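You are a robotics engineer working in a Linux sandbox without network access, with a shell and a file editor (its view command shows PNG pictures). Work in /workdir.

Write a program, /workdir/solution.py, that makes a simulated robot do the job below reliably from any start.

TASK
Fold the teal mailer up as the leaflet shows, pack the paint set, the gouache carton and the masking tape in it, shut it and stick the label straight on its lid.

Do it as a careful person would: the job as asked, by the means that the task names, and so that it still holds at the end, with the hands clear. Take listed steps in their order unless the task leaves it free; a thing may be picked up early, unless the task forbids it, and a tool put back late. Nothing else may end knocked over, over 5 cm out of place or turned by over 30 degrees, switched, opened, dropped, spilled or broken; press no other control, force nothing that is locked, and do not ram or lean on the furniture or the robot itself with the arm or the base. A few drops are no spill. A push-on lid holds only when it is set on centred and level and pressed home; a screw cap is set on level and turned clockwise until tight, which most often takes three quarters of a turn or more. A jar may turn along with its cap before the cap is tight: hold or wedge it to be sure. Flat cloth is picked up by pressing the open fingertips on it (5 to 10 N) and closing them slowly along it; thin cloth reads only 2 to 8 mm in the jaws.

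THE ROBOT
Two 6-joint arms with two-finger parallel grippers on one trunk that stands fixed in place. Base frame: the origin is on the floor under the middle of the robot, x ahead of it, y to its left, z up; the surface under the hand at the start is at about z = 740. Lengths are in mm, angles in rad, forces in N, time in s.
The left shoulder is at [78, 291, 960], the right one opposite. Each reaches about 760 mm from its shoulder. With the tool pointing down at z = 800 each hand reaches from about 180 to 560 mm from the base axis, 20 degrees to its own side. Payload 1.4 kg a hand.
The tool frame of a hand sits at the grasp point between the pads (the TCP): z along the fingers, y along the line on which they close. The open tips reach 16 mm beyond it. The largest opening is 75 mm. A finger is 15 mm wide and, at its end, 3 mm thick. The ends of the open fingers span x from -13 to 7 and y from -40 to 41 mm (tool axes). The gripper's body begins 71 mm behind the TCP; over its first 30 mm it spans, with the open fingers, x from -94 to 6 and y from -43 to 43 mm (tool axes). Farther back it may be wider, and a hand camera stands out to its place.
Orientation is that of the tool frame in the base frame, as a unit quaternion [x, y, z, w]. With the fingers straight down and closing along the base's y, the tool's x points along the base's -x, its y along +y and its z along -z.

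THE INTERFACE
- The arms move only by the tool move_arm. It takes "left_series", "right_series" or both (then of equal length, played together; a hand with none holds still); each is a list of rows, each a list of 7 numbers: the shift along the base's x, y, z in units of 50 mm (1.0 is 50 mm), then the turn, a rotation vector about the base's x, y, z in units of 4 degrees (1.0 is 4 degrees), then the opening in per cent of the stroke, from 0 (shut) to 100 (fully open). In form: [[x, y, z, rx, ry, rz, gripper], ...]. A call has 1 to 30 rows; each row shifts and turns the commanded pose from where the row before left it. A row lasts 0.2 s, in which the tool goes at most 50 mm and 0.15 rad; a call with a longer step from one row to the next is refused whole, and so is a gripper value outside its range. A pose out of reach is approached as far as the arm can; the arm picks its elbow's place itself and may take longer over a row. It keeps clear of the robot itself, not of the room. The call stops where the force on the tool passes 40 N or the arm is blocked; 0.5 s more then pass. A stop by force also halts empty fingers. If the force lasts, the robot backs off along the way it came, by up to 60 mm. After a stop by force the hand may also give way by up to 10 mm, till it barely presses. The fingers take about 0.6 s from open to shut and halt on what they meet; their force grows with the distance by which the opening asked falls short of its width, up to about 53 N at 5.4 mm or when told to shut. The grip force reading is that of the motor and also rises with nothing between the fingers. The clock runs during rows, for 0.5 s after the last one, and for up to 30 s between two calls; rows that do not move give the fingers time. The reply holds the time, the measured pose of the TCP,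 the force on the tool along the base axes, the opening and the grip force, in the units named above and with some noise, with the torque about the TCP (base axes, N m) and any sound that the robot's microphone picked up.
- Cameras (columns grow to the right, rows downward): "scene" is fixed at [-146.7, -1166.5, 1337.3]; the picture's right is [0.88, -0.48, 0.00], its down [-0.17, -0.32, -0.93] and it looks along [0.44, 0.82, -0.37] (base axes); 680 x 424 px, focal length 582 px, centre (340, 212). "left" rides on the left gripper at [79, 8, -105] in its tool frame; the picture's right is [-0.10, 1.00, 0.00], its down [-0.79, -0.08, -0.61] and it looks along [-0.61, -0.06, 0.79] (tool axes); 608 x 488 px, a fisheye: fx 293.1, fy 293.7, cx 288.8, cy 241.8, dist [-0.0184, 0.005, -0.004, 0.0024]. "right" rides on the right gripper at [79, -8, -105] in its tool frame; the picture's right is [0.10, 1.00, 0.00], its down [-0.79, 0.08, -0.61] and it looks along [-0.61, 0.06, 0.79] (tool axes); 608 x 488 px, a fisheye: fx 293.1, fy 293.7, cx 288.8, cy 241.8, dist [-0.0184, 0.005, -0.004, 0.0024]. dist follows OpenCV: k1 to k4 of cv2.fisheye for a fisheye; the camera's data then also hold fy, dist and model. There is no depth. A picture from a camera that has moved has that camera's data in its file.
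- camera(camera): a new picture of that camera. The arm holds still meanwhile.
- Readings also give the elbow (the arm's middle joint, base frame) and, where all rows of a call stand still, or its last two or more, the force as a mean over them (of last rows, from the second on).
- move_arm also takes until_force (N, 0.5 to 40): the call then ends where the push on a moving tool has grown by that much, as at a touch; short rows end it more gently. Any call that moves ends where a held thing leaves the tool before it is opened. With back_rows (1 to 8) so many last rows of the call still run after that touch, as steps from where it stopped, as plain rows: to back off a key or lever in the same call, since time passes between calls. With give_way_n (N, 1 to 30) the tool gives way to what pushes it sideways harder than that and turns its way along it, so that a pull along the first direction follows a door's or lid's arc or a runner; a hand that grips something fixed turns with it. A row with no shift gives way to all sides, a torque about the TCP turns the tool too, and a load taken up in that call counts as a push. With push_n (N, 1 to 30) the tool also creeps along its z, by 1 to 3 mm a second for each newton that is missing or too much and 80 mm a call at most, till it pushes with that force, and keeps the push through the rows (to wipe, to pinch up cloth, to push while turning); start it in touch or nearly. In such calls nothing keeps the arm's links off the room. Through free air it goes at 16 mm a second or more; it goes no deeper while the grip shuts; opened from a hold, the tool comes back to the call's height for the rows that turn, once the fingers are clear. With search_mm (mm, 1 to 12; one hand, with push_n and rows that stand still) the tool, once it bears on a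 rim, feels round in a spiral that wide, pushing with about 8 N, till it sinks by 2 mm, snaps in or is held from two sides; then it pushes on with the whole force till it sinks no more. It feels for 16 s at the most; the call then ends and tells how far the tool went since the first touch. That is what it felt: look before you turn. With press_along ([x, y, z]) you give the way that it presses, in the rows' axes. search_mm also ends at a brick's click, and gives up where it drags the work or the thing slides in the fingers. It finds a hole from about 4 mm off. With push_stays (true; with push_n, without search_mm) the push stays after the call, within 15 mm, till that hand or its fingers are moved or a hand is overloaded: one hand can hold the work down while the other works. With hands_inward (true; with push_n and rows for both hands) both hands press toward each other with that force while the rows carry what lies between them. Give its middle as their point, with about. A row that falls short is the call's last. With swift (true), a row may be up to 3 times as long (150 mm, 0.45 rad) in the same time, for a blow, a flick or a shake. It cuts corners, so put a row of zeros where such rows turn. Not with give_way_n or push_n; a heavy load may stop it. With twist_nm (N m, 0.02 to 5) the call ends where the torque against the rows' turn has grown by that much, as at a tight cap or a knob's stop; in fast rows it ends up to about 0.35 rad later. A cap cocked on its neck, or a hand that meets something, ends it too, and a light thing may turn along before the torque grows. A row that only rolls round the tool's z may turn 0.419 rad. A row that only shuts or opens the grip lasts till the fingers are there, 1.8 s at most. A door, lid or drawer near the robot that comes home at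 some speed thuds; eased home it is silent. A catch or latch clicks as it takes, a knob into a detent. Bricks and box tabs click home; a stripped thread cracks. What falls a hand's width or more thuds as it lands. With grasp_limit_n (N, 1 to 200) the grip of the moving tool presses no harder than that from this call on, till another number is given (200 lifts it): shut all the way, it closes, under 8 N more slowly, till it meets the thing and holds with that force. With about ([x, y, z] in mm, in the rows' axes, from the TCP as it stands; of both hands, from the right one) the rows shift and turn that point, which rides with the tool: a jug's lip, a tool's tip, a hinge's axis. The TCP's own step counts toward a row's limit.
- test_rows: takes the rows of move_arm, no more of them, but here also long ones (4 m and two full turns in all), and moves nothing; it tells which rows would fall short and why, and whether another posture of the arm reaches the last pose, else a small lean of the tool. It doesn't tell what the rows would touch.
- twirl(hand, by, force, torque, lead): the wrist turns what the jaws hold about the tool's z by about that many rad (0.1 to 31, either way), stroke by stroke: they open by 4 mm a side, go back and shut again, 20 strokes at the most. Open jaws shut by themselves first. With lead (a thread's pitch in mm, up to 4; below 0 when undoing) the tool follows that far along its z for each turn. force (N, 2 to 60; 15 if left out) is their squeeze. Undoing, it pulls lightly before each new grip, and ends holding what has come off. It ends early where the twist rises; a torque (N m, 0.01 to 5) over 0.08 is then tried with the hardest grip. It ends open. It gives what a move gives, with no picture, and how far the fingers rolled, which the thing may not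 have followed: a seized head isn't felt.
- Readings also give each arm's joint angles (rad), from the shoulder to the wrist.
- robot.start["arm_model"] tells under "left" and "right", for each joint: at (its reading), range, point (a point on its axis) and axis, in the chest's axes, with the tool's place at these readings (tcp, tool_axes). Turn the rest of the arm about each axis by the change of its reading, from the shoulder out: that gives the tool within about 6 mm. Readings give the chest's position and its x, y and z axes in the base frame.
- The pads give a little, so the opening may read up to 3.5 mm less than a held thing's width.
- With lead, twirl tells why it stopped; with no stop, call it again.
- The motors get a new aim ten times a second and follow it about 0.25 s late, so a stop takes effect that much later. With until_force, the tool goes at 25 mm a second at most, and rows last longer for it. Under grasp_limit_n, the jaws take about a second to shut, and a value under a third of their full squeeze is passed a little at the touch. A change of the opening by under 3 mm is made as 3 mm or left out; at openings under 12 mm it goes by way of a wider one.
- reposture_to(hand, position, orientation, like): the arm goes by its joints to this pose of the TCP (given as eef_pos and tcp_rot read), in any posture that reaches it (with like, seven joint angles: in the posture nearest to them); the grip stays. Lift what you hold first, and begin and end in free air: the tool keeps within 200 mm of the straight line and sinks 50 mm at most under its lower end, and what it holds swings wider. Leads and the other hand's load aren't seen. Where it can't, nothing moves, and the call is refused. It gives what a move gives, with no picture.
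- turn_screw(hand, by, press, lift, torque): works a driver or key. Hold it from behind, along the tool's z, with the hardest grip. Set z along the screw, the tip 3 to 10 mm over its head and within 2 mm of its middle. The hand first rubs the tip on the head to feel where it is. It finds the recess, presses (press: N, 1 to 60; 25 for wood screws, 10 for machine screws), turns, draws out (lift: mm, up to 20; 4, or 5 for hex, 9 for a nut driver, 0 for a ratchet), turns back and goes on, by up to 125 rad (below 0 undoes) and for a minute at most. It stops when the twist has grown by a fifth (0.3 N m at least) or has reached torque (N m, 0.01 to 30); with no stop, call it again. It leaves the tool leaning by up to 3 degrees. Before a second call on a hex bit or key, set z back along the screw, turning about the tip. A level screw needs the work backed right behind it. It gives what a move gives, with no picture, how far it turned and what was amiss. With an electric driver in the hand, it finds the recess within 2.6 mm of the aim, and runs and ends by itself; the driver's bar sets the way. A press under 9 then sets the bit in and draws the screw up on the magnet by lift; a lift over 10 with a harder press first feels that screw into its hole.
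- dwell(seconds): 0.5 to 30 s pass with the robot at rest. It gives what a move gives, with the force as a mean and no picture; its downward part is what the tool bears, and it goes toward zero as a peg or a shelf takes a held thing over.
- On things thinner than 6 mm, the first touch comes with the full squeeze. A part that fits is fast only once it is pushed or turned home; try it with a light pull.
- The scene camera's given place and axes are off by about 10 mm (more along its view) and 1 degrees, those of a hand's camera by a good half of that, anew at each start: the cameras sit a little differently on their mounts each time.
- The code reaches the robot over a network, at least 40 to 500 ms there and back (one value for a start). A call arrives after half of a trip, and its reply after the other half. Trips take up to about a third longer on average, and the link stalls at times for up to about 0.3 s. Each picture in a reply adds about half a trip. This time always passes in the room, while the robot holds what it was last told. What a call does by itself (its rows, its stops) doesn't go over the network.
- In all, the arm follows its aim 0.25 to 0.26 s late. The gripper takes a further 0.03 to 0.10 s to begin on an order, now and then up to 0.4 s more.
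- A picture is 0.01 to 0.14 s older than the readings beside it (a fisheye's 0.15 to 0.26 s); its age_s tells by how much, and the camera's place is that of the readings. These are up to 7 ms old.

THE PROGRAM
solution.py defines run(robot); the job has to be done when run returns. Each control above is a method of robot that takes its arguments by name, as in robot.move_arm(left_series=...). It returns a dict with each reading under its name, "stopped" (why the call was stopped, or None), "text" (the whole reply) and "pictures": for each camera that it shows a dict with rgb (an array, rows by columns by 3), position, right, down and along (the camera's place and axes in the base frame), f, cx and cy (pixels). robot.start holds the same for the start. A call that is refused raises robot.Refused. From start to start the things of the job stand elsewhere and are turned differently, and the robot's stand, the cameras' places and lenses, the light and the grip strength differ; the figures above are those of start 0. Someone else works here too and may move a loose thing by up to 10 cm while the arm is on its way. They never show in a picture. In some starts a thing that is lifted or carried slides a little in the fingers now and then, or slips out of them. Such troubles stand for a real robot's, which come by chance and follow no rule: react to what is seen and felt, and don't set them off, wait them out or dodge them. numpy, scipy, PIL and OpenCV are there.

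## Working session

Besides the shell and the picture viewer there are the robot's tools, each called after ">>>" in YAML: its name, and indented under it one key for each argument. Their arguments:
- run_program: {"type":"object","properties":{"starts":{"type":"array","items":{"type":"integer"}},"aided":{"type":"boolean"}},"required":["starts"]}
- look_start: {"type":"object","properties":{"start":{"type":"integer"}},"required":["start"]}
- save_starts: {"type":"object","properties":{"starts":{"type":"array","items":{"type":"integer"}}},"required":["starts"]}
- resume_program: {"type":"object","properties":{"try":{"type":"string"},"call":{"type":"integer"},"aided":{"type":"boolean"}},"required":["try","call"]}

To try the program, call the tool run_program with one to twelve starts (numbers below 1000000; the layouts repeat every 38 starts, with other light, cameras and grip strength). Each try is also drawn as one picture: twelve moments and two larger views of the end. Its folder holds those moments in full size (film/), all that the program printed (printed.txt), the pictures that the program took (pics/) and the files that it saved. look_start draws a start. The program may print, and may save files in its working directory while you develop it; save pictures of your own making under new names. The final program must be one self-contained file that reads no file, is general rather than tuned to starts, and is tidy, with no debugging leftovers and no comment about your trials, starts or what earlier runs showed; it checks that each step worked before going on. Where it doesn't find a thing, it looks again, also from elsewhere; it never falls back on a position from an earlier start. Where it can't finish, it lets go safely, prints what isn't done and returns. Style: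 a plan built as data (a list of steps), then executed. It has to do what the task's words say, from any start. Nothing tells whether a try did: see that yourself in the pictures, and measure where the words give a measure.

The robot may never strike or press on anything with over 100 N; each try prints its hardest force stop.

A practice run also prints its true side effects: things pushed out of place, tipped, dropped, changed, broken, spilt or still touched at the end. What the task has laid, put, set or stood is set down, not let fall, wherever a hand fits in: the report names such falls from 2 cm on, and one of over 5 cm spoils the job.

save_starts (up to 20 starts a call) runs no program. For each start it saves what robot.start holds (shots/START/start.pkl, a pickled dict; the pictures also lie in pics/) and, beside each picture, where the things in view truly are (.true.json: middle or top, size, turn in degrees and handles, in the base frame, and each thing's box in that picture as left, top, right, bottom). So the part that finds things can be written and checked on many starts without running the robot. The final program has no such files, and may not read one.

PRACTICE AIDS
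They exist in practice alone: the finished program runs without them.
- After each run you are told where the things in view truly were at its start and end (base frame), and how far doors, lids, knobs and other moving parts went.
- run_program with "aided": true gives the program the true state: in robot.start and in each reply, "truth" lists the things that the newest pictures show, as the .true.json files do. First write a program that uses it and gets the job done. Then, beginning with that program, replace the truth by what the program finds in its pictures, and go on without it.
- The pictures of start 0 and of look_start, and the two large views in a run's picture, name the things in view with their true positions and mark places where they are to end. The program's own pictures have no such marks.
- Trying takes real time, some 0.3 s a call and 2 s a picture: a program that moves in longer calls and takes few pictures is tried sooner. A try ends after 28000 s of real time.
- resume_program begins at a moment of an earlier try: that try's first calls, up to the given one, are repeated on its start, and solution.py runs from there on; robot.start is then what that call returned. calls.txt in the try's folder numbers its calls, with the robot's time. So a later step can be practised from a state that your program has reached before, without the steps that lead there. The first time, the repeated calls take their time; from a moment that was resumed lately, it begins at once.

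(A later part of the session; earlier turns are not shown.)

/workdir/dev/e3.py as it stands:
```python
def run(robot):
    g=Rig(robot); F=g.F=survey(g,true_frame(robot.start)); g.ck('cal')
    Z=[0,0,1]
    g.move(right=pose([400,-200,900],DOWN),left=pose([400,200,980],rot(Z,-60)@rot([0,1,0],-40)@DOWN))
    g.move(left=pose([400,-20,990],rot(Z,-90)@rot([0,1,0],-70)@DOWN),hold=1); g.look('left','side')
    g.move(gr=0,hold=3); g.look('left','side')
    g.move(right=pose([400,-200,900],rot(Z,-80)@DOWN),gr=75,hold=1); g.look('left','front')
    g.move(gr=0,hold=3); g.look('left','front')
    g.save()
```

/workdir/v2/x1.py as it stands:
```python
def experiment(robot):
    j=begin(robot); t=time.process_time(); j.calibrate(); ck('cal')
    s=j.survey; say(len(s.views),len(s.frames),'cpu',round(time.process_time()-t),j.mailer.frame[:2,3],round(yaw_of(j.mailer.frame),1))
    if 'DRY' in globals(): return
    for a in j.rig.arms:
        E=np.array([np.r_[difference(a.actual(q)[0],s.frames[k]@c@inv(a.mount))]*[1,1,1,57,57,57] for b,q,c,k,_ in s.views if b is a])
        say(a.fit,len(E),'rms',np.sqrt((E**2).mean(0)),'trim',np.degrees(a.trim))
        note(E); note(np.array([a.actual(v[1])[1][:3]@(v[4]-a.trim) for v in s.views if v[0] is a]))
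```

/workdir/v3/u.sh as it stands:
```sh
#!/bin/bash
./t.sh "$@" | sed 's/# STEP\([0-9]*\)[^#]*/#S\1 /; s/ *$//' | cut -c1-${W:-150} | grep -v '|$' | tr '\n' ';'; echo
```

```bash
cd /workdir/v3 && cat e3.py
```

```text
# ---------------------------------------------------------------- packing and shutting

PLACES = {'gouache carton': (0, 0), 'paint set': (-29, -11), 'masking tape': (41, -12)}


def in_tray(job, thing):
    """The frame of one of the goods within the mailer's, if it lies there."""
    frame = inv(job.mailer.frame) @ thing.frame
    return frame if (np.abs(frame[:2, 3]) < [85, 56]).all() else None


def is_packed(job, name):
    """Looks whether one of the goods lies in the tray, clear of where the wings come down."""
    thing = job.goods[name]
    if in_tray(job, thing) is None:
        return False
    if not any(spy(job, thing, job.sight(arm, 'lid'), BOARD) for arm in job.rig.arms[::-1]):
        search(job, job.rig.left, [thing])
    frame = in_tray(job, thing)
    return frame is not None and np.abs(apply(frame, thing.points)[:, 0]).max() < 78


def pack(job, name):
    """Sets one of the goods in the tray; the carton is then pushed up to the back wall."""
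    thing, (_, hand) = job.goods[name], job.hands(1)
    job.stand_by(job.rig.right)
    grip = pick(job, thing, PACKING_GRIPS)
    R, porch = aim(0, grip[0], 180), np.array([-230, -20, 48])
    hand.work_with(TIP)
    if in_tray(job, thing) is None:
        hand.go(porch, R, back=0)
        job.sight(job.rig.right, 'lid')
    put(job, thing, job.mailer.frame @ pose([*PLACES[name], BOARD]), grip, 74, 7)
    if name == 'gouache carton':
        R = turn(X, 12) @ aim(0, 12, 180)
        hand.go(np.array([0, -24, 80]), R, back=0, grip=0)
        hand.move(([0, -24, 12], R), step=12)
        hand.move(([0, 22, 12], R), step=5, rest=2)
        hand.move(([0, -22, 14], R), ([0, -22, 90], R), step=12)
    hand.go(porch + 60 * Z, R, back=0)


def is_shut(job):
    job.sight(job.rig.right, 'lid')
    return job.mailer.angles['lid'] > 86


def on_lid(angle, r=None, force=0):
    """A fingertip on the lid's outer face, for the hand that comes from -x."""
    r = r or np.interp(angle, [-35, 0, 60], [101, 94, 70])
    p, n, _ = spot('lid', {'back': 90, 'lid': angle}, r, np.interp(angle, [-30, 30], [-30, -20]))
    R = turn(X, np.interp(angle, [-30, 20], [12, 0])) @ aim(0, np.interp(angle, [-30, 60], [42, 38]), 180)
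    return p - n * np.interp(angle, [-35, 0, 50, 80], [13, 7, 3, 0]), R, n * force


def tuck_flap(job, hand, helper):
    """One hand brings the lid down while the other steers the flap in behind the front wall."""
    R = turn(X, 35) @ aim(0, 30, 180)

    def tucking(lid, flap, r):
        p, n, _ = spot('flap', {'back': 90, 'lid': lid, 'flap': flap}, r, 10)
        return {hand: on_lid(lid, 70, 1), helper: (p - 3 * n, R, n)}

    helper.go(np.array([10, -72, 42]), R, 110, grip=0)
    helper.move(([10, -62, 42], R), step=5, rest=1)
    hand.move(*[on_lid(angle, force=1) for angle in np.linspace(min(job.mailer.angles['lid'], 40), 40, 7)], step=12)
    together([{hand: on_lid(angle, 70, 1)} for angle in (48, 56)])
    hand.wait(2)
    helper.move(([10, -80, 46], R), ([10, -80, 100], R), step=10)
    together([tucking(*stop) for stop in ((58, 88, 30), (60, 106, 30), (65, 110, 29), (70, 108, 26), (75, 104, 20))])
    helper.move((helper.goal()[0] + [0, -25, 8], R))
    helper.withdraw(50)


def shut_lid(job):
    """The right hand presses the lid home; the flap is tucked in first, unless it is in already."""
    (_, hand), (_, helper), angles = job.hands(-1), job.hands(1), job.mailer.angles
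    job.stand_by(helper.arm)
    p, axes, _ = on_lid(min(angles['lid'], 45))
    hand.go(p + 14 * Y, axes, 200, back=70, grip=0)
    if angles['lid'] < 69:
        tuck_flap(job, hand, helper)
    for force, seconds in (3, 0.4), (7, 0.4), (12, 5):
        hand.move(on_lid(90, 80, force), step=4, rest=round(seconds * 5))
    hand.move(*[on_lid(angle, 80) for angle in (90, 80, 65, 50)], step=6)
    hand.withdraw(60)
    job.stand_by(helper.arm)
    angles.update(back=91, lid=90, flap=89)


# ---------------------------------------------------------------- the label

LID_TOP = 56.5


def on_tab(bend, slant, side):
    """The pinch on one corner of the label's free end, bent up by an angle; also the way along that corner."""
    along = turn(X, -bend) @ Y
    z = bearing(90 + slant)
    x = side * np.cross(Z, z)
    return np.array([side * 26, -11, 0]) - 12 * along, turn(X, -bend) @ np.c_[x, np.cross(z, x), z], along


def best_pinch(job):
    """The bend, the slant and the corner (1 right, -1 left) that suit the right arm at the feeder and at the lid."""
    def merit(bend, slant, side):
        poses = []
        for frame, angle, twist in (job.label.frame, bend, 12), (shifted(job.mailer.frame, Z * LID_TOP), 33, 0):
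            p, R, along = on_tab(angle, slant, side)
            hand = Hand(job.rig, job.rig.right, Place(frame))
            poses += [hand.pose(p - along * back, turn(along, -side * twist) @ R) for back in (0, 30)]
        room = min(*map(off_trunk, poses), 15)
        return min(job.rig.right.leeway(*poses), 0.25) + room / 200 - bend / 250 - abs(slant - 30) / 800 + side / 15

    options = [(bend, slant, 1) for bend in (28, 36, 44) for slant in (0, 10, 20, 35, 45)] + [(36, -20, -1), (36, -8, -1)]
    return max(options, key=lambda option: merit(*option))


def peel_label(job):
    """Pinches one corner of the label and twists it till the label comes off; gives the slant and the corner."""
    rig, arm, label = job.rig, job.rig.right, job.label
    arm.grip = 0
    rig.cross(arm, pose(label.frame[:3, 3] + [35, -55, 105], aim(0, 0, 180)), 200)
    if not spy(job, label, rig.look(arm)):
        search(job, arm, [label])
    (bend, slant, side), hand = best_pinch(job), Hand(rig, arm, Place(label.frame))
    p, R, along = on_tab(bend, slant, side)
    hand.go(p - along * 35, turn(along, -side * 9) @ R, 110, back=0, grip=44)
    for twist in 9, 13, 17, 21:
        twisted = turn(along, -side * twist) @ R
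        hand.move((p, twisted), step=8, rest=2)
        hand.move((p, twisted), grip=0, rest=6, grasp_limit_n=200)
        before = hand.tip()[2]
        hand.move((p, twisted, 3 * Z), rest=2)
        if hand.tip()[2] > before + 7:
            hand.move((p + 60 * Z, R), step=8, rest=1)
            return slant, side
        hand.move((p, twisted), rest=1)
        hand.move((p, twisted), grip=20, rest=3)
    raise Trouble('the label does not come off')


def is_labelled(job):
    """Looks whether the label is on the lid."""
    picture = job.sight(job.rig.left)
    frame = find_thing(picture, job.label, LID_TOP, lambda x, y: norm(job.mailer.frame[:2, 3] - [x, y]) < 50)
    return frame is not None


def label_error(job, slope):
    """The level motion that would set the label, which slopes up from its far edge, straight on the middle of the lid."""
    picture = job.rig.look(job.rig.left)
    job.mailer.locate(picture, ())
    wanted = shifted(job.mailer.frame, Z * LID_TOP) @ about(33 * Y, turn(X, -slope))
    fits = [fit_outline(picture, hull, job.label.points, wanted, (4, 10, 2, 4, 3, 15)) for hull in patches(picture, 'white')]
    frame, misfit = min(fits + [(wanted, 3)], key=lambda fit: fit[1] + 9 * (not agree(fit[0], wanted, 30, 30)))
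    if misfit >= 3:
        return np.eye(4)
    return on_table(*wanted[:2, 3], yaw_of(wanted)) @ inv(on_table(*frame[:2, 3], yaw_of(frame)))


def stick_label(job):
    """The right hand lays the label on the lid and sets it straight; the left one looks on and then presses it down."""
    rig, (_, helper), bend, low = job.rig, job.hands(1), 33, 13
    slant, side = peel_label(job)
    job.sight(rig.left, 'lid')
    lid = Place(shifted(job.mailer.frame, Z * LID_TOP))
    hand, upright = Hand(rig, rig.right, lid), aim(0, 35, 180)
    pinch, R = on_tab(0, slant, side)[0], on_tab(bend, slant, side)[1]

    def at(slope, up):
        return pinch + [0, 56 * (1 - cos(slope)), 56 * sin(slope) + up], R

    def press(x, y, force, hop):
        """Hops over the lid, which may spring up meanwhile, and presses on one place."""
        here, there = helper.goal()[0], np.array([x, y, LID_TOP + 3])
        helper.move((here, upright), *[([*p[:2], max(p[2], LID_TOP + hop)], upright) for p in (here, there)],
                    (there + 12 * Z, upright), (there, upright, -Z), (there, upright, -force * Z), step=12, rest=3)

    hand.go(*at(bend, 27), 140, back=0)
    helper.go(np.array([-60, -35, 180]), lean(0, 0), back=0, grip=0)
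    hand.move(at(bend, 14), at(bend, 8), at(22, 6), at(low, 3), step=3, rest=1)
    for _ in range(4):
        error = label_error(job, low)
        if agree(error @ lid.frame, lid.frame, 2.5, 1.2):
            break
        lid.frame = error @ lid.frame
        hand.move(at(low + 6, 5), at(low, 3), step=3, rest=1)
    helper.go(np.array([-50, 18, 110]), upright, back=0)
    for x, y in (-24 * side, 18), (0, 22):
        press(x, y, 6, 20)
    p, _ = hand.goal()
    hand.move((p + 2 * Z, R), grip=10, rest=4)
    hand.move((p + 2 * Z - 48 * R[:, 2], R), step=4)
    hand.withdraw(30)
    job.park(hand.arm)
    for x, y, force in (0, -20, 8), (26, 20, 6), (26, -20, 6), (0, 0, 6), (-26, 20, 6), (-26, -20, 6), (0, -30, 12):
        press(x, y, force, 45)
    helper.withdraw(60)


# ---------------------------------------------------------------- the plan

Step = namedtuple('Step', 'words done act args tries', defaults=((), 3))

PLAN = [
    Step('calibrate the arms', lambda job: job.calibrated, calibrate, tries=2),
    Step('look round', lambda job: job.room is not None, look_round, tries=2),
    Step('set the goods out of the way', lambda job: not in_the_way(job), set_aside, tries=7),
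    Step('lay the blank sideways', lambda job: is_at(job, 'sideways'), carry_blank, tries=8),
    Step('raise the front wall', front_stands, raise_front, tries=5),
    Step('raise the back wall', back_stands, raise_back, tries=5),
    Step('turn the mailer to face the robot', lambda job: is_at(job, 'facing'), turn_to_face),
    Step('fold the right ears in', ears_in, fold_ears, [1]),
    Step('fold the left ears in', ears_in, fold_ears, [-1]),
    Step('raise and roll the right wall', wall_rolled, roll_wall, [1]),
    Step('click the right wall home', lambda job, side: job.rig.clicks > 0, latch_wall, [1]),
    Step('raise and roll the left wall', wall_rolled, roll_wall, [-1]),
    Step('click the left wall home', lambda job, side: job.rig.clicks > 0, latch_wall, [-1]),
    Step('bring the tray to the middle', lambda job: is_at(job, 'closing'), move_tray),
    Step('fold the right wing', wing_in, fold_wing, [1]),
    Step('fold the left wing', wing_in, fold_wing, [-1]),
    Step('fold the tuck flap', lambda job: job.mailer.angles['flap'] > 78, fold_flap),
    *[Step(f'pack the {name}', is_packed, pack, [name], 5) for name in PLACES],
    Step('shut the lid', is_shut, shut_lid, tries=4),
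    Step('stick the label on', is_labelled, stick_label, tries=3),
    Step('see that the lid stays shut', is_shut, shut_lid),
]


def carry_out(job, step):
    """Acts till a step is seen to be done, or its tries are used up."""
    for tries_left in range(step.tries, -1, -1):
        try:
            if step.done(job, *step.args):
                return True
            if tries_left:
                step.act(job, *step.args)
        except (Trouble, job.rig.robot.Refused) as trouble:
            print(f'{step.words}: {trouble}')
            job.let_go()
    return False


def run(robot):
    job = Job(robot)
    for k, step in enumerate(PLAN):
        if not carry_out(job, step):
            print('Not done:', '; '.join(step.words for step in PLAN[k:]))
            break
    job.let_go()
```

```bash
cd /workdir/v3 && cat c2.py
```

```text
# ---------------------------------------------------------------- the arms

JOINTS = [0, 1, 3, 4, 5, 6]                                     # the readings that belong to real joints
STIFFNESS = np.array([80, 80, 80, 10, 10, 10]) * 1000.0         # of the motors, N mm a radian
FLEX = np.array([0.14, 0.14, 0.14, 0.07, 0.07, 0.02])           # unread give, as a share of the motors' give
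STICTION = np.radians([0.14, 0.33, 0.27, 0.25, 0.24, 0.16])     # how far a moving joint trails its command
TIP = np.array([-2.0, 0.0, 15.0])                               # the middle of the shut fingertips, tool axes
OPEN = 75.0


class Arm:
    """One arm: its fitted kinematics, its latest readings and what it was last told."""

    def __init__(self, start, name):
        self.name, self.side = name, 1 if name == 'left' else -1
        model = start['arm_model'][name]
        chest = pose(start['chest position'], np.array(start['chest axes']).T)
        self.rest = np.array(model['at'])[JOINTS]
        self.limits = np.array(model['range'])[JOINTS].T
        self.points = apply(chest, model['point'])[JOINTS]
        self.axes = np.array([unit(chest[:3, :3] @ model['axis'][j]) for j in JOINTS])
        self.tool = chest @ pose(model['tcp'], Rotation.from_matrix(np.array(model['tool_axes']).T).as_matrix())
        self.read(start)
        self.given_mount = inv(self.reading) @ Picture(start['pictures'][name]).pose
        self.trim, self.lead = np.zeros(6), np.zeros(6)
        self.point, self.grip, self.holding, self.adrift = TIP, min(self.width, OPEN), False, False
        self.forget_commands()
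        self.adopt(np.zeros(18))

    def read(self, reply):
        axes = Rotation.from_quat(reply[self.name + '_tcp_rot']).as_matrix()
        self.reading = pose(reply[self.name + '_eef_pos'], axes)
        self.q = np.array(reply[self.name + '_joint angles'])[JOINTS]
        self.width = reply[self.name + '_grip_width']

    def forget_commands(self):
        self.sent, self.target = self.reading, self.q
        self.push, self.bend = ZERO, np.zeros(6)

    def adopt(self, fit):
        """Takes on joint offsets (6), a shift and a turn of the whole arm (6) and of its camera (6)."""
        self.fit, self.offsets = fit, np.radians(fit[:6])
        self.stand = shifted(about(self.points[0], from_rotvec(np.radians(fit[9:12]))), fit[6:9])
        self.mount = nudged(self.given_mount, fit[12:])

    def nominal(self, q):
        """The tool pose, joint points and joint axes that the controller reckons with."""
        T, points, axes = np.eye(4), [], []
        for point, axis, angle in zip(self.points, self.axes, q - self.rest):
            points.append(apply(T, point))
            axes.append(T[:3, :3] @ axis)
            T = T @ about(point, from_rotvec(axis * angle))
        return T @ self.tool, np.array(points), np.array(axes)

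    def actual(self, q):
        """The real tool pose at these readings, with the offsets and the sag, and its Jacobian."""
        T, points, axes = self.nominal(q)
        places = np.array([points[1:3].mean(0), points[2:4].mean(0), points[4], apply(T, [-35, 0, -110])])
        weights = np.array([12, 12, 4.4, 11]) * (np.array([1, 2, 3, 5]) >= np.arange(6)[:, None])
        moments = np.cross(weights @ places - weights.sum(1)[:, None] * points, -Z)
        T, points, axes = self.nominal(q + self.offsets + (moments * axes).sum(1) * FLEX / STIFFNESS)
        return self.stand @ T, np.r_[np.cross(axes, T[:3, 3] - points).T, axes.T]

    def solve(self, T, q):
        """Joint angles near q that bring the real tool to T, and the distance left; the turn yields before the place."""
        low, high = self.limits[0] + 0.03, self.limits[1] - 0.03
        scale = np.repeat([1, 40], 3)
        for _ in range(50):
            now, J = self.actual(q)
            error, J = np.concatenate(difference(T, now)) * scale, J * scale[:, None]
            if norm(error) < 0.02:
                break
            for _ in range(2):
                step = np.linalg.solve(J.T @ J + 25 * np.eye(6), J.T @ error)
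                J = J * ~((q <= low) & (step < 0) | (q >= high) & (step > 0))
            if np.abs(step).max() < 1e-4:
                break
            q = np.clip(q + step * min(1, 0.4 / np.abs(step).max()), low, high)
        return q, norm(error)

    def leeway(self, *poses):
        """How far the joints stay from their limits at these poses; below zero if one is out of reach."""
        found = [self.solve(T, self.rest) for T in poses]
        return min(-left / 30 if left > 0.3 else min(*(q - self.limits[0]), *(self.limits[1] - q), q[2] - 0.4) for q, left in found)

    def loaded(self):
        """The joint readings with the give that the present load adds to them unread."""
        return self.q + FLEX * (self.q - self.target - self.bend)

    def now(self):
        return self.actual(self.loaded())[0]

    def goal(self):
        return self.actual(self.target)[0]

    def point_jacobian(self, q):
        T, J = self.actual(q)
        return J[:3] + np.cross(J[3:].T, T[:3, :3] @ self.point).T

    def give(self):
        """The compliance at the working point, mm a newton, in base axes."""
        J = self.point_jacobian(self.target)
        return J * (1 + FLEX) / STIFFNESS @ J.T

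    def command(self, q, push):
        """The pose to ask for so that the joints end at q while the working point pushes with this force."""
        bend = self.point_jacobian(q).T @ push * (1 + FLEX) / STIFFNESS
        self.lead = np.clip(self.lead + (q + bend - self.target - self.bend) / 0.002, -1, 1)
        self.target, self.bend, self.push = q, bend, push
        return self.nominal(np.clip(q + bend + self.trim + STICTION * self.lead, self.limits[0] + 0.01, self.limits[1] - 0.01))[0]

    def postures(self, way):
        """A way's stops with joint angles in place of the poses."""
        q, found = self.target, []
        for T, push, grip in way:
            q, left = self.solve(T, q)
            if left > 15:
                raise Trouble(f'the {self.name} hand cannot reach {T[:3, 3].round()}')
            found.append((q, push, grip))
        return found

    def row(self, q, push, grip):
        """One row of move_arm toward these joint angles."""
        (d, w), self.grip = difference(self.command(q, push), self.sent), grip
        if norm(d) < 0.1 and norm(w) < 1e-3:
            d = w = ZERO
        d, w = capped(d, 49.5), capped(w, 0.148)
        self.sent = pose(self.sent[:3, 3] + d, from_rotvec(w) @ self.sent[:3, :3])
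        return [float(v) for v in (*d / 50, *np.degrees(w) / 4, 100 * self.grip / OPEN)]


def rows_needed(A, f, B, g, step):
    """How many rows take a tool from pose A and push f to B and g; it slows down where it comes into touch."""
    d, w = difference(B, A)
    most = (min(step, 3.5), 0.13, 1) if g.any() and not f.any() else (step, min(0.13, step / 120), 3)
    return max(1, math.ceil(max(norm(v) / m for v, m in zip((d, w, g - f), most)) - 0.01))


class Rig:
    """Both arms and their cameras."""

    def __init__(self, robot):
        self.robot, self.clicks = robot, 0
        self.left, self.right = self.arms = [Arm(robot.start, name) for name in ('left', 'right')]

    def move(self, ways, step=30, rest=0, **options):
        """Plays ways {arm: [(pose, push, opening), ...]} together, step mm a row, then stands for some rows."""
        stops = {arm: [(arm.goal(), arm.push, arm.grip)] + way for arm, way in ways.items()}
        dense = {arm: [] for arm in ways}
        for k in range(1, max(map(len, stops.values()))):
            legs = {arm: (way[min(k, len(way)) - 1], way[min(k, len(way) - 1)]) for arm, way in stops.items()}
            n = max(rows_needed(*first[:2], *last[:2], step) for first, last in legs.values())
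            for arm, ((A, f, u), (B, g, v)) in legs.items():
                dense[arm] += [(blend(A, B, t), f + (g - f) * t, u + (v - u) * t) for t in np.arange(1, n + 1) / n]
        self.play({arm: way + way[-1:] * rest for arm, way in dense.items()}, options)

    def play(self, ways, options):
        """Sends ways with one stop a row. A panel that springs out of open jaws halts both arms; they go on from there."""
        while any(ways.values()):
            standing = {arm: [(arm.goal(), arm.push, arm.grip)] for arm in self.arms}
            postures = {arm: arm.postures(way[:30]) for arm, way in ways.items()}
            halt = self.send({arm.name + '_series': [arm.row(*stop) for stop in way] for arm, way in postures.items()}, options)
            if halt:
                self.move({**standing, **{arm: [way[halt - 1]] for arm, way in ways.items()}}, step=10)
            ways = {arm: way[halt or 30:] for arm, way in ways.items()}

    def send(self, rows, options):
        """Plays rows; gives the number of the row in which a harmless halt came, if one did."""
        reply = self.robot.move_arm(**rows, **options)
        stopped, self.clicks = reply['stopped'], self.clicks + reply['text'].count('click')
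        for arm in self.arms:
            before = arm.reading
            arm.read(reply)
            if stopped or arm.name + ' hand out of reach' in reply['text']:
                arm.forget_commands()
                arm.sent, arm.adrift = arm.reading if arm.name + '_series' in rows else before, True
        halt = re.search(r'row (\d+) \((\w+) hand\): the held thing left', stopped or '')
        if halt and not getattr(self, halt[2]).holding:
            return int(halt[1])
        if stopped or 'out of reach' in reply['text']:
            raise Trouble(f"a move was cut short: {stopped or 'out of reach'}")

    def travel(self, arm, poses):
        """Takes a free hand straight through these poses, turning it as its joints allow."""
        way, q = [], arm.target
        for T in poses:
            goal = arm.solve(T, arm.rest)[0]
            start = arm.actual(q)[0]
            d, w = difference(arm.actual(goal)[0], start)
            n = math.ceil(max(norm(d) / 36, norm(w) / 0.11, np.abs(goal - q).max() / 0.15, 0.1))
            for t in np.arange(1, n + 1) / n:
                between = q + (goal - q) * t
                straight = pose(start[:3, 3] + d * t, arm.actual(between)[0][:3, :3])
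                way.append((arm.actual(arm.solve(straight, between)[0])[0], ZERO, arm.grip))
            q = goal
        self.move({arm: way}, step=42, rest=1)
        if arm.adrift:
            self.anchor(arm)

    def cross(self, arm, end, over=0):
        """Takes a free hand up to a height over the table, across, and down to a pose."""
        z = max(arm.goal()[2, 3], end[2, 3], TABLE + over)
        self.travel(arm, [shifted(T, Z * (z - T[2, 3])) for T in (arm.goal(), end)] + [end])

    def anchor(self, arm):
        """After a stop the commanded pose is only roughly known; this sets it outright."""
        try:
            arm.read(self.robot.reposture_to(
                hand=arm.name, position=arm.sent[:3, 3].tolist(), like=np.insert(arm.q, 2, 0).tolist(),
                orientation=Rotation.from_matrix(arm.sent[:3, :3]).as_quat().tolist()))
            arm.adrift = False
        except self.robot.Refused:
            pass

    def look(self, arm):
        picture = Picture(self.robot.camera(camera=arm.name)['pictures'][arm.name])
        picture.pose = arm.now() @ arm.mount
        return picture


class Hand:
    """An arm that works in the frame of a thing; with mirror -1 that frame's x is read the other way round."""

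    def __init__(self, rig, arm, thing, mirror=1):
        self.rig, self.arm, self.thing = rig, arm, thing
        self.flip, self.flip_tool = np.diag([mirror, 1.0, 1.0]), np.diag([1.0, mirror, 1.0])
        self.work_with(TIP)

    def work_with(self, point):
        """Makes this point of the tool the one that places and pushes refer to."""
        self.point, self.arm.point = np.array(point, float), self.flip_tool @ point

    def axes(self):
        return self.thing.frame[:3, :3] @ self.flip

    def pose(self, p, R):
        return pose(self.thing.frame[:3, 3] + self.axes() @ (p - R @ self.point), self.axes() @ R @ self.flip_tool)

    def local(self, T):
        """The working point and the tool axes of a tool pose."""
        R = self.axes().T @ T[:3, :3] @ self.flip_tool
        return self.axes().T @ (T[:3, 3] - self.thing.frame[:3, 3]) + R @ self.point, R

    def tip(self):
        return self.local(self.arm.now())[0]

    def goal(self):
        return self.local(self.arm.goal())

    def way(self, *stops):
        """Stops are (place, tool axes), followed by a push and an opening where these are wanted."""
        def stop(p, R, push=ZERO, grip=self.arm.grip):
            return self.pose(np.array(p, float), R), self.axes() @ push, grip

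        return {self.arm: [stop(*s) for s in stops]}

    def move(self, *stops, step=20, rest=0, grip=None, **options):
        if grip is not None:
            self.arm.grip = grip
        self.rig.move(self.way(*stops), step, rest, **options)

    def push(self, force, rest=1, **options):
        self.move((*self.goal(), np.array(force, float)), rest=rest, **options)

    def wait(self, seconds):
        self.push(self.axes().T @ self.arm.push, rest=round(seconds * 5))

    def go(self, p, R, over=0, back=30, grip=None):
        """Rises to a height, crosses over, and comes in along the fingers."""
        if grip is not None:
            self.arm.grip = grip
        self.rig.cross(self.arm, self.pose(p - R[:, 2] * back, R), over)
        if back:
            self.move((p, R), step=12, rest=1)

    def withdraw(self, distance):
        """Eases off and backs out along the fingers."""
        p, R = self.goal()
        self.move((p, R), (p - R[:, 2] * distance, R), step=15)

    def press(self, p, R, force, over=100):
        """Sets the shut fingertips on a point from above and presses on it."""
        p = np.array(p, float)
        self.work_with(TIP)
        self.go(p + Z * 11, R, over, grip=0)
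        self.move((p, R, -Z), (p, R, np.array(force, float)), step=10, rest=1)

    def pinch(self, p, R, opening, widths, over=0, back=45):
        """Shuts the jaws on a wall of the mailer, whose thickness has to lie between two widths."""
        p = np.array(p, float)
        self.work_with(TIP)
        self.go(p, R, over, back, opening)
        self.move((p, R), grip=0, rest=5, grasp_limit_n=200)
        if not widths[0] <= self.arm.width <= widths[1]:
            raise Trouble(f'the {self.arm.name} jaws shut to {self.arm.width:.1f} mm')

    def let_go(self, opening, distance):
        self.move(self.goal(), step=8)
        self.move(self.goal(), grip=opening, rest=3)
        self.withdraw(distance)

    def shove(self, end):
        """Slides the thing in the jaws over the table."""
        (p, R), start, way = self.goal(), self.thing.frame, []
        for t in np.linspace(0, 1, 5):
            self.thing.frame = blend(start, end, t)
            way += self.way((p, R, -Z))[self.arm]
        self.rig.move({self.arm: way}, step=12, rest=2)

    def stroke(self, stops, force, most, strut=0):
        """Pushes a panel through stops (place, normal, way up the panel, tool axes), as hard as it takes.

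        With a strut force the pad bears on the panel's cut edge instead; gives whether it stayed there.
        """
        forces = np.array([force, 0.0])
        for k, (p, *ways, R) in enumerate(stops + stops[-1:] * 4):
            self.move((p, R, (forces - [0, strut]) @ ways), step=8 if norm(p - self.goal()[0]) < 18 else 12)
            lag, ways = np.array(ways) @ (p - self.tip()), np.array(ways) @ self.axes().T
            if strut and lag[1] > max(2 * strut, 14):
                return False
            if k >= len(stops) - 1 and (lag[0] < 1.5 or forces[0] == most):
                break
            forces += np.clip(0.8 * np.linalg.solve(ways @ self.arm.give() @ ways.T, lag), -2, 3)
            forces[0] = np.clip(forces[0], 0, most)
            forces[1] = np.clip(forces[1], -0.4 * forces[0], 0.4 * forces[0]) * (not strut)
        return True


def together(steps):
    """Takes hands through steps {hand: (place, tool axes, normal)}; each pushes till it no longer trails along its normal."""
    forces = {hand: ZERO for step in steps for hand in step}
    for step in steps:
        for _ in range(4):
            ways = {hand.arm: hand.way((p, R, forces[hand]))[hand.arm] for hand, (p, R, _) in step.items()}
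            next(iter(step)).rig.move(ways, step=5, rest=1)
            lags = {hand: p - hand.tip() for hand, (p, _, _) in step.items()}
            for hand, lag in lags.items():
                more = 0.7 * np.linalg.solve(hand.axes().T @ hand.arm.give() @ hand.axes(), lag)
                forces[hand] = capped(forces[hand] + capped(more, 2), 8)
            if all(lags[hand] @ normal < 2 for hand, (_, _, normal) in step.items()):
                break
```

```bash
cd /workdir/v3 && cat dbg.py && cat t.sh && cat x1.py
```

```text
# ================================================================ development harness
import sys,types,pickle,glob,traceback,os,time
np.set_printoptions(precision=1,suppress=True,linewidth=200)
NAMES={'front wall':'front','back wall':'back','lid':'lid','tuck flap':'flap'}
for s_,n_ in {1:'right',-1:'left'}.items():
    for k_,v_ in {'front ear':'front ear','back ear':'back ear','lid wing':'wing','outer wall':'outer','wall top':'top','inner wall':'inner'}.items(): NAMES[n_+' '+k_]=(v_,s_)
def short(n): return n[:2] if isinstance(n,str) else ''.join(w[0] for w in n[0].split()).upper()+('r' if n[1]>0 else 'l')
HAND_BALLS=np.array([[-4,0,0,10],[-14,0,-22,22],[-25,0,-48,32],[-62,0,-58,24],[-18,20,-85,26],[-18,-20,-85,26],[-70,20,-85,26],[-70,-20,-85,26],[-44,0,-125,32],[-44,0,-166,36],[75,0,-115,22],[45,0,-125,12],[15,0,-125,12]],float)
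GUARD=np.array([[0,-3,-4,7,8],[0,-86,-5,-57,11],[0,-2,28,-58,9],[0,-2,-28,-58,9],[0,-38,-6,-132,19],[0,-89,35,-71,7],[0,-85,-38,-86,8],[0,-43,0,-162,34],[0,91,0,-118,7],[0,48,0,-117,7],
  [1,34,-3,-13,29],[2,-1,9,-1,49],[2,-9,-42,71,23],[2,-17,-39,12,26],[1,-30,2,-4,31],[3,-3,7,-10,47],[3,-4,8,22,44],[3,-2,-32,65,32],[3,0,-27,107,37],[3,-12,-30,142,38],[3,-24,-32,178,39],[3,0,0,224,46],[3,-11,3,266,56],[3,-41,-45,212,49]],float)
def _axes(z,x):
    z=unit(z); x=unit(x-z*(x@z)); return np.c_[x,np.cross(z,x),z]
def gap(A,B): return (norm(A[:,None,:3]-B[None,:,:3],axis=2)-A[:,None,3]-B[None,:,3]).min()
def guard(a,q):
    T,P,A=a.nominal(q); F=np.array([T,pose(P[4],_axes(A[5],A[4])),pose(P[3],_axes(A[4],A[3])),pose(P[3],_axes(P[2]-P[3],A[3]))])[GUARD[:,0].astype(int)]
    return np.c_[np.einsum('kij,kj->ki',F[:,:3,:3],GUARD[:,1:4])+F[:,:3,3],GUARD[:,4]]
def balls(a,q,real=True):
    T=a.actual(q)[0] if real else a.nominal(q)[0]
    return np.c_[apply(T,HAND_BALLS[:,:3]),HAND_BALLS[:,3]]
def hand_points(w):
    P=[]
    for z,x0,t in zip(*[np.interp(np.linspace(15,-57,19),[-57,-40,-20,0,15],v) for v in ([-57,-40,-20,0,15],[-100,-58,-39,-20,-8],[22,16,9,5,3])]):
        for x in np.linspace(x0,5,max(3,int((5-x0)/8))):
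            for s in (1,-1): P+=[(x,s*w/2,z),(x,s*(w/2+t),z)]
    P+=[(x,y,z) for x in np.linspace(-94,6,9) for y in np.linspace(-43,43,7) for z in (-63,-90)]
    P+=[(-44+30*math.cos(a),30*math.sin(a),z) for a in np.arange(8)*math.pi/4 for z in (-110,-140,-170,-195)]
    P+=[(x,y,z) for x in (62,88) for y in (-22,0,22) for z in (-98,-130)]
    return np.array(P,float)
from scipy.spatial import cKDTree
import functools
@functools.lru_cache(None)
def cloud(w):
    P=list(hand_points(w))+[(x,y,z) for x in np.linspace(-94,6,11) for y in np.linspace(-43,43,10) for z in (-63,-76,-89,-102) if z in (-63,-102) or x in (-94,6) or abs(y)==43]
    P+=[(x,y,-122) for x in range(0,70,10) for y in (-10,10)]+[(x,y,z) for x in (62,75,88) for y in (-22,-11,0,11,22) for z in (-98,-114,-130)]
    P+=[(-44+33*cos(a),33*sin(a),z) for a in range(0,360,24) for z in range(-110,-200,-12)]
    P=np.array(P,float); return P,cKDTree(P)
def apart(A,wa,B,wb):
    return cloud(5*round(wa/5))[1].query(apply(inv(A)@B,cloud(5*round(wb/5))[0]),distance_upper_bound=60)[0].min().clip(0,60)-3
def panel_gap(P,angles,name):
    L=apply(inv(panel_pose(name,angles)),P); a=np.array(PANELS[name][3],float); d=np.roll(a,-1,0)-a; r=L[:,None,:2]-a
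    t=np.clip((r*d).sum(2)/(d*d).sum(1),0,1); e=norm(r-t[...,None]*d,axis=2).min(1)
    cross=((r[...,1]<0)!=(r[...,1]<d[:,1]))&(r[...,0]<d[:,0]*r[...,1]/(d[:,1]+1e-9)); e[cross.sum(1)%2==1]=0
    return np.hypot(e,np.maximum(np.abs(L[:,2]-1.5)-1.5,0))
def clear(T,w,angles,skip=25,below=12):
    H=hand_points(w); P=apply(T,H[H[:,2]<15-skip])
    d={short(n):panel_gap(P,angles,n).min() for n in PANELS}; d['table']=P[:,2].min()
    return {n:round(v) for n,v in sorted(d.items(),key=lambda t:t[1])[:3] if v<below}
class Spy:
    def __init__(s,robot):
        s.robot=robot; s.start=robot.start; s.calls=0; s.A={}; s.F=None; s.things={}; s.shown={}; s.t=0; s.see(robot.start); s.file=open('trace.txt','w'); s.warn={}; s.pics=[]; s.sounds=[]
    def see(s,r):
        s.t=r.get('time',s.t)
        if 'left_joint angles' in r: s.last=r; s.moved=s.calls
        for t in r.get('truth') or []:
            n=t['name'].replace('teal mailer ',''); s.things[n]=t
            if n in NAMES and 'now' in t: s.A[NAMES[n]]=t['now']
            if n=='teal mailer': s.F=t
    def state(s,full=False):
        d={short(n):round(v) for n,v in s.A.items()}
        if s.F: d['@']=(*[round(c) for c in s.F['centre']],round(s.F['yaw']),round(s.F.get('tilt',0)))
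        o=' '.join(f'{k}={v}'.replace(' ','') for k,v in d.items() if (v if full else v!=s.shown.get(k,0))); s.shown=d; return o
    def log(s,*a): print(*a,file=s.file,flush=True)
    def __getattr__(s,name):
        if name=='Refused': return s.robot.Refused
        def call(**kw):
            r=getattr(s.robot,name)(**kw); s.calls+=1; s.see(r); return r
        return call
SPY=None; JOB=None
def note(*a): SPY.log('   #',*a)
def say(*a): print(*a); SPY.log('   ##',*a)
_row=Arm.row; _send=Rig.send; _look=Rig.look
def row(a,T,push,grip):
    r=_row(a,T,push,grip); a.__dict__.setdefault('_rows',[]).append((a.target,a.target+a.bend,grip)); return r
def send(g,rows,options):
    n=max(map(len,rows.values())); Q=[a.__dict__.pop('_rows',None) or [(a.target,a.target+a.bend,a.grip)]*n for a in g.arms]; w=[]
    gs=min(apart(*[v for a,q in zip(g.arms,Q) for v in (a.actual(q[i][0])[0],q[i][2])]) for i in range(n)); gc=min(gap(*(guard(a,q[i][1]) for a,q in zip(g.arms,Q))) for i in range(n))
    if gs<10 or gc<10: w.append(f'GAP{gs:.0f}/{gc:.0f}')
    for a,q in zip(g.arms,Q):
        if a.name+'_series' not in rows: continue
        qc=np.array([x[1] for x in q]); lim=np.minimum(qc-a.limits[0],a.limits[1]-qc).min(0)
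        if lim.min()<.02: w.append(f'{a.name[0]}JOINT{lim.argmin()}')
        B=np.concatenate([balls(a,x,False) for x in qc])
        if 'DRY' in globals() and JOB.mailer.frame is not None:
            Fi=inv(JOB.mailer.frame); A=JOB.mailer.angles; hits={}
            for i,x in enumerate(q):
                T=Fi@a.actual(x[0])[0]
                for k,v in clear(T,x[2],A,0 if TRAVEL else 35,12 if TRAVEL else 3).items(): hits[k]=min(hits.get(k,(99,)),(v,i))
                G=guard(a,x[0])[10:]; P=apply(Fi,G[:,:3]); v=min([(panel_gap(P,A,k)-G[:,3]).min() for k in PANELS]+[(P[:,2]-G[:,3]).min()])
                if v<10: hits['arm']=min(hits.get('arm',(99,)),(round(v),i))
            if hits: w.append(a.name[0]+'HIT '+' '.join(f'{k}:{v}@{i}' for k,(v,i) in hits.items()))
        b=min(off_trunk(a.nominal(x)[0]) for x in qc)
        if b<5: w.append(a.name[0]+f'BODY{b:.0f}')
    try:
        r=_send(g,rows,options)
        if r: w.append(f'HALT{r}')
        return r
    except Trouble as e: w.append('STOP '+str(e)[22:90]+' '.join(l[:200] for l in SPY.last['text'].split('\n') if 'of reach' in l)); raise
    finally:
        F=JOB.mailer.frame if JOB.mailer.frame is not None else np.eye(4); o=[]
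        for a in g.arms:
            if a.name+'_series' not in rows: continue
            T=inv(F)@a.now(); p=apply(T,a.point); e=p-apply(inv(F)@a.goal(),a.point); f=F[:3,:3].T@a.push
            i=lambda v:','.join(f'{x:.0f}' for x in v)
            o.append(f'{a.name[0].upper()} {i(p)} e{i(e)}'+(f' f{i(f)}' if norm(f) else '')+f' w{a.width:.0f}')
            c=clear(T,a.width,SPY.A or JOB.mailer.angles,below=4)
            if c: o.append('!'+','.join(c))
        if 'label' in SPY.things and JOB.mailer.angles['lid']>80: w.append(result().split('label=')[-1].split(' ')[0])
        snd=[l for l in SPY.last['text'].split('\n') if 'sound' in l.lower() or 'heard' in l.lower()]
        SPY.log(SPY.calls,*o,'|',SPY.state(),*w,*snd)
        if w: SPY.warn[SPY.calls]=w
def look(g,a):
    p=_look(g,a); SPY.pics.append(dict(call=SPY.calls,arm=a.name,data=dict(p.__dict__,rgb=cv2.imencode('.jpg',p.rgb[...,::-1],[cv2.IMWRITE_JPEG_QUALITY,97,cv2.IMWRITE_JPEG_SAMPLING_FACTOR,cv2.IMWRITE_JPEG_SAMPLING_FACTOR_444])[1]),gauge=getattr(JOB,'gauge',None),A=dict(SPY.A),F=SPY.F,frame=JOB.mailer.frame,angles=dict(JOB.mailer.angles),things=dict(SPY.things),tools={b.name:(b.now(),b.width) for b in g.arms})); return p
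TRAVEL=False; _travel=Rig.travel
def travel(g,*a,**k):
    global TRAVEL
    TRAVEL=True
    try: _travel(g,*a,**k)
    finally: TRAVEL=False
Rig.travel=travel
Arm.row=row; Rig.send=send; Rig.look=look
_m=types.ModuleType('sol'); sys.modules['sol']=_m
for _k,_v in list(globals().items()):
    if isinstance(_v,type) and _v.__module__==Arm.__module__ and _v is not Arm: setattr(_m,_k,_v); _v.__module__='sol'
_m.Arm=Arm; Arm.__module__='sol'
def ck(name):
    r=JOB.rig.robot; JOB.rig.robot=None
    pickle.dump((JOB,SPY.moved,SPY.A,SPY.F,SPY.things),open(f'ck_{name}.pkl','wb')); JOB.rig.robot=r
    print(name,SPY.moved,stamp(SPY.last),file=open('cks.txt','a'))
def stamp(r): return '_'.join(f'{v:.2f}' for v in [*r['left_joint angles'],*r['right_joint angles'],r['time']])
def begin(robot):
    """A fresh job, or the checkpoint of an earlier try that matches the readings."""
    global SPY,JOB
    SPY=Spy(robot); k=0
    if robot.start['time']>1:
        now=np.array(stamp(robot.start).split('_'),float); best=[]
        for f in sorted(glob.glob('/workdir/runs/*/cks.txt'))[-60:]:
            for l in open(f):
                n,c,s=l.split(); d=np.array(s.split('_'),float)-now; best.append((abs(d[:-1]).sum()+abs(d[-1])/100,f,n))
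        d,f,n=min(best,key=lambda b:(b[0],-float(b[2]))); k=int(n.split('.')[0]); print('resume',f.split('/')[-2],n,round(d,2))
        JOB,SPY.calls,SPY.A,SPY.F,SPY.things=pickle.load(open(f.replace('cks.txt',f'ck_{n}.pkl'),'rb')); JOB.rig.robot=SPY; SPY.state(); SPY.moved=SPY.calls
    else: JOB=Job(SPY)
    if 'DRY' in globals(): robot.bind(JOB)
    return k
def tframe(t): return on_table(*t['centre'][:2],t['yaw'])
def true_frame(): return getattr(JOB,'gauge',np.eye(4))@tframe(SPY.F)
def off(A,B,period=360):
    E=inv(B)@A; return f'{E[0,3]:.0f},{E[1,3]:.0f},{(yaw_of(E)+period/2)%period-period/2:.0f}'
_locate=Mailer.locate; _spy=spy
def locate(m,picture,free):
    t=time.process_time(); ok=_locate(m,picture,free)
    if SPY.F: SPY.log('   # SEE' if ok else '   # BLIND',off(m.frame,true_frame()),*[f'{short(n)}={m.angles[n]:.0f}/{SPY.A.get(n,0):.0f}' for n in PANELS if abs(m.angles[n]-SPY.A.get(n,0))>(3 if n in free else 12)],*[f't{time.process_time()-t:.1f}']*(time.process_time()-t>1))
    else: SPY.log('   # SEE' if ok else '   # BLIND',off(m.frame,on_table(0,0,0)),*[f'{short(n)}={m.angles[n]:.0f}' for n in free])
    return ok
def spy(job,thing,*a):
    ok=_spy(job,thing,*a)
    if ok: SPY.log('   # SPY',thing.name[:5],off(thing.frame,getattr(JOB,'gauge',np.eye(4))@tframe(SPY.things[thing.name]) if thing.name in SPY.things else on_table(0,0,0),1 if thing.round else 180))
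    return ok
Mailer.locate=locate
_le=label_error
def label_error(job,slope):
    E=_le(job,slope); SPY.log('   # LAB',off(inv(E)@job.mailer.frame,job.mailer.frame),'true',result().split('label=')[-1].split(' ')[0]); return E
def result():
    if not SPY.F: return ''
    F=tframe(SPY.F)
    return ' '.join(f"{n[:5]}={off(tframe(t),F,180)},z{t['centre'][2]-740:.0f},t{t.get('tilt',0):.0f}" for n,t in SPY.things.items() if n in ('label',*JOB.goods))
STOP=99; GIVE_UP=99
def experiment(robot):
    first=begin(robot); line=[]; fails=0
    for k,step in list(enumerate(PLAN))[first:STOP]:
        n=[0,0]
        def act(*a):
            n[0]+=1; SPY.log('   # ACT',k,step.act.__name__,*step.args); step.act(*a)
            if k==0 and SPY.F: JOB.gauge=JOB.mailer.frame@inv(tframe(SPY.F))
        def done(*a):
            ck(f'{k}.{n[1]}'); n[1]+=1; return step.done(*a)
        c=SPY.moved; SPY.log(f'   # STEP{k}',step.words,SPY.state(True))
        try: ok=carry_out(JOB,step._replace(act=act,done=done,tries=min(step.tries,GIVE_UP) if k>3 else step.tries))
        finally: print(f'{k}@{c}'+(f'x{n[0]}' if n[0]!=1 else ''),end=' ')
        if not ok: say('FAILED',step.words); return
    ck(f'{k+1}.0')
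    if STOP>=len(PLAN): JOB.let_go()
def run(robot):
    try: experiment(robot)
    except Trouble as e: say('TROUBLE',e)
    except Exception as e: SPY.log(traceback.format_exc()); say('CRASH',repr(e)[:100])
    finally:
        if SPY:
            say('END',SPY.calls,f't{SPY.t:.0f}',SPY.state(True),result()); pickle.dump(SPY.pics,open('pics.pkl','wb'))
#!/bin/bash
# t.sh [from-call [to-call]] : trace of the newest run
d=$(ls -d /workdir/runs/${3}* | tail -1); awk -v a=${1:-0} -v b=${2:-99999} '/^[0-9]/{n=$1} n>=a&&n<=b&&!/##/{ if ($1=="#") printf " %s", $0; else printf "\n%s", $0 }' $d/trace.txt | tr -s ' '; echo
def experiment(robot):
    begin(robot); job=JOB
    front_stands(job)
    (hand, holder), crease = job.hands(1), (-26, -56.5)
    holder.press((-26, 18, BOARD), aim(270, 50, 180), (0, -5, -25))
    for push,tilt,down,roll,follow in [(10,9,3,0,0),(10,9,7,0,0),(10,6,5,0,0),(10,20,5,0,0),(10,9,5,15,0),(10,9,5,-15,0),(10,9,5,0,.5)]*2:
        R=aim(90,tilt,180); edge,_,n=arc(crease,270,0,54.5); note('TRY',push,tilt,down,roll,follow); f0=SPY.A['front']
        hand.work_with(pad(R,270,45))
        hand.go(edge+n*10+Z*10,R,20,grip=45,back=0)
        hand.move((edge+n*9,R,-down*Z),(edge,R,-3*n-down*Z),(edge,R,-push*n-down*Z),step=4,rest=1)
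        hand.work_with(hand.point+R.T@(edge-hand.tip())); c=SPY.calls
        try: st=hand.stroke([(*arc(crease,270,a,54.5),turn(Y,roll*min(a/11,1))@aim(90,tilt-follow*a,180)) for a in np.linspace(0,28,6)[1:]],2.3,7,push)
        except Trouble: st=False
        print(push,tilt,down,roll,follow,'from %.1f'%f0,st,SPY.calls-c,'overlap %.1f'%(54.5*sin(SPY.A['front'])-hand.tip()[2]))
        p=hand.tip(); R1=hand.goal()[1]; hand.move((p,R1),(p+Z*15*(not st),R1),(edge+n*30+Z*35,R))
        hand.work_with(TIP); hand.move(([-26,-100,35],R,ZERO,0),([-26,-100,3],R,-5*Z,0),step=8,rest=8); hand.move(([-26,-100,25],R))
```

```bash
cd /workdir/v3 && ls /workdir/runs | tail -14; W=200 ./u.sh 493 530 144; echo; grep -n "STEP21" /workdir/runs/143*/trace.txt | head -2; cat /workdir/runs/143*/cks.txt | grep "^2[12]" | cut -d' ' -f1,2
```

```text
135_start11
136_start11
137_start11
138_start0
138_start11
138_start13
138_start25
138_start33
139_start33
140_start13
141_start0
142_start0
143_start11
144_start11
;493 R 180,-52,200 e1,-0,-1 w0 | 307,38,-1,z75,t0 # SEE -1,2,-1 #S21 # SEE 3,1,-0 # ACT 21 stick_label;496 R 362,69,162 e-2,-2,-3 w0 | 307,38,-1,z75,t0 # SPY label 2,-2,-0;498 R 331,-17,96 e0,-1,-1 w44 | 307,38,-1,z75,t0;499 R 331,15,80 e-0,-0,-1 w44 | 307,38,-1,z75,t0;500 R 330,17,85 e-1,2,4 w0 | 306,38,-1,z82,t1;501 R 329,17,91 e-2,2,10 f0,0,3 w0 | 306,39,-2,z85,t8;502 R 329,17,86 e-2,1,6 w0 | 307,38,-2,z83,t2;503 R 330,17,85 e-1,2,4 w20 | 308,38,-2,z77,t1;504 R 330,15,79 e-1,0,-1 w20 | 308,38,-2,z76,t1;505 R 328,16,86 e-3,1,6 w0 | 307,38,-2,z83,t0;506 R 329,18,92 e-2,3,11 f0,0,3 w0 | 307,41,-3,z86,t8;507 R 330,18,87 e-1,2,6 w0 | 309,40,-3,z83,t0;508 R 331,20,84 e0,4,4 w20 | 309,40,-3,z78,t0;509 R 331,16,80 e0,1,-1 w20 | 310,40,-3,z75,t0;510 R 329,17,87 e-2,1,7 w0 | 308,40,-3,z84,t0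;511 R 328,16,89 e-3,0,9 f0,0,3 w0 | 308,40,-3,z85,t6;512 R 329,16,87 e-2,1,7 w0 | 308,40,-3,z84,t0;513 R 331,18,86 e0,2,5 w20 | 310,39,-2,z80,t4;514 R 332,16,81 e1,1,1 w20 | 310,39,-2,z76,t0;515 R 329,16,88 e-2,1,7 w0 | 308,37,4,z82,t15;516 R 330,21,95 e-1,6,14 f0,0,3 w0 | 310,46,-2,z88,t10;517 R 331,19,88 e-0,4,8 w0 | 311,43,-2,z84,t0;518 R 330,18,85 e-1,3,4 w20 | 313,43,-2,z78,t0;519 L -199,-27,201 e-0,0,-0 w0 | 313,43,-2,z78,t0;520 L -199,-27,201 e-0,1,-0 w0 | 313,43,-2,z78,t0;521 L -199,-27,201 e-0,1,-0 w0 | 313,43,-2,z78,t0;522 L -349,-101,206 e-0,-2,1 w0 | 313,43,-2,z78,t0;523 R 330,17,84 e0,-1,-1 w20 | 313,43,-2,z78,t0;524 R 329,17,84 e-1,-1,-1 w20 | 313,43,-2,z78,t0;525 R 360,-17,112 e1,0,-3 w20 | 313,43,-2,z75,t0;526 R 309,-164,205 e1,0,-0 w20 | 313,43,-2,z75,t0;527 L -189,-23,201 e-1,4,-0 w0 | 313,43,-2,z75,t0 # SEE 4,1,-1 # ACT 21 stick_label;529 R 364,69,163 e1,-1,-2 w0 | 313,43,-2,z75,t0 # SPY label 1,-2,0;

131:   # STEP21 stick the label on Il=97 Tl=82 Ol=90 FEl=90 BEl=90 FEr=90 Wl=96 fr=89 ba=91 Or=90 li=90 BEr=90 Tr=81 Wr=94 Ir=99 fl=89 @=(412,-1,741,-82,0)
21.0 495
21.1 543
21.2 567
22.0 568
```

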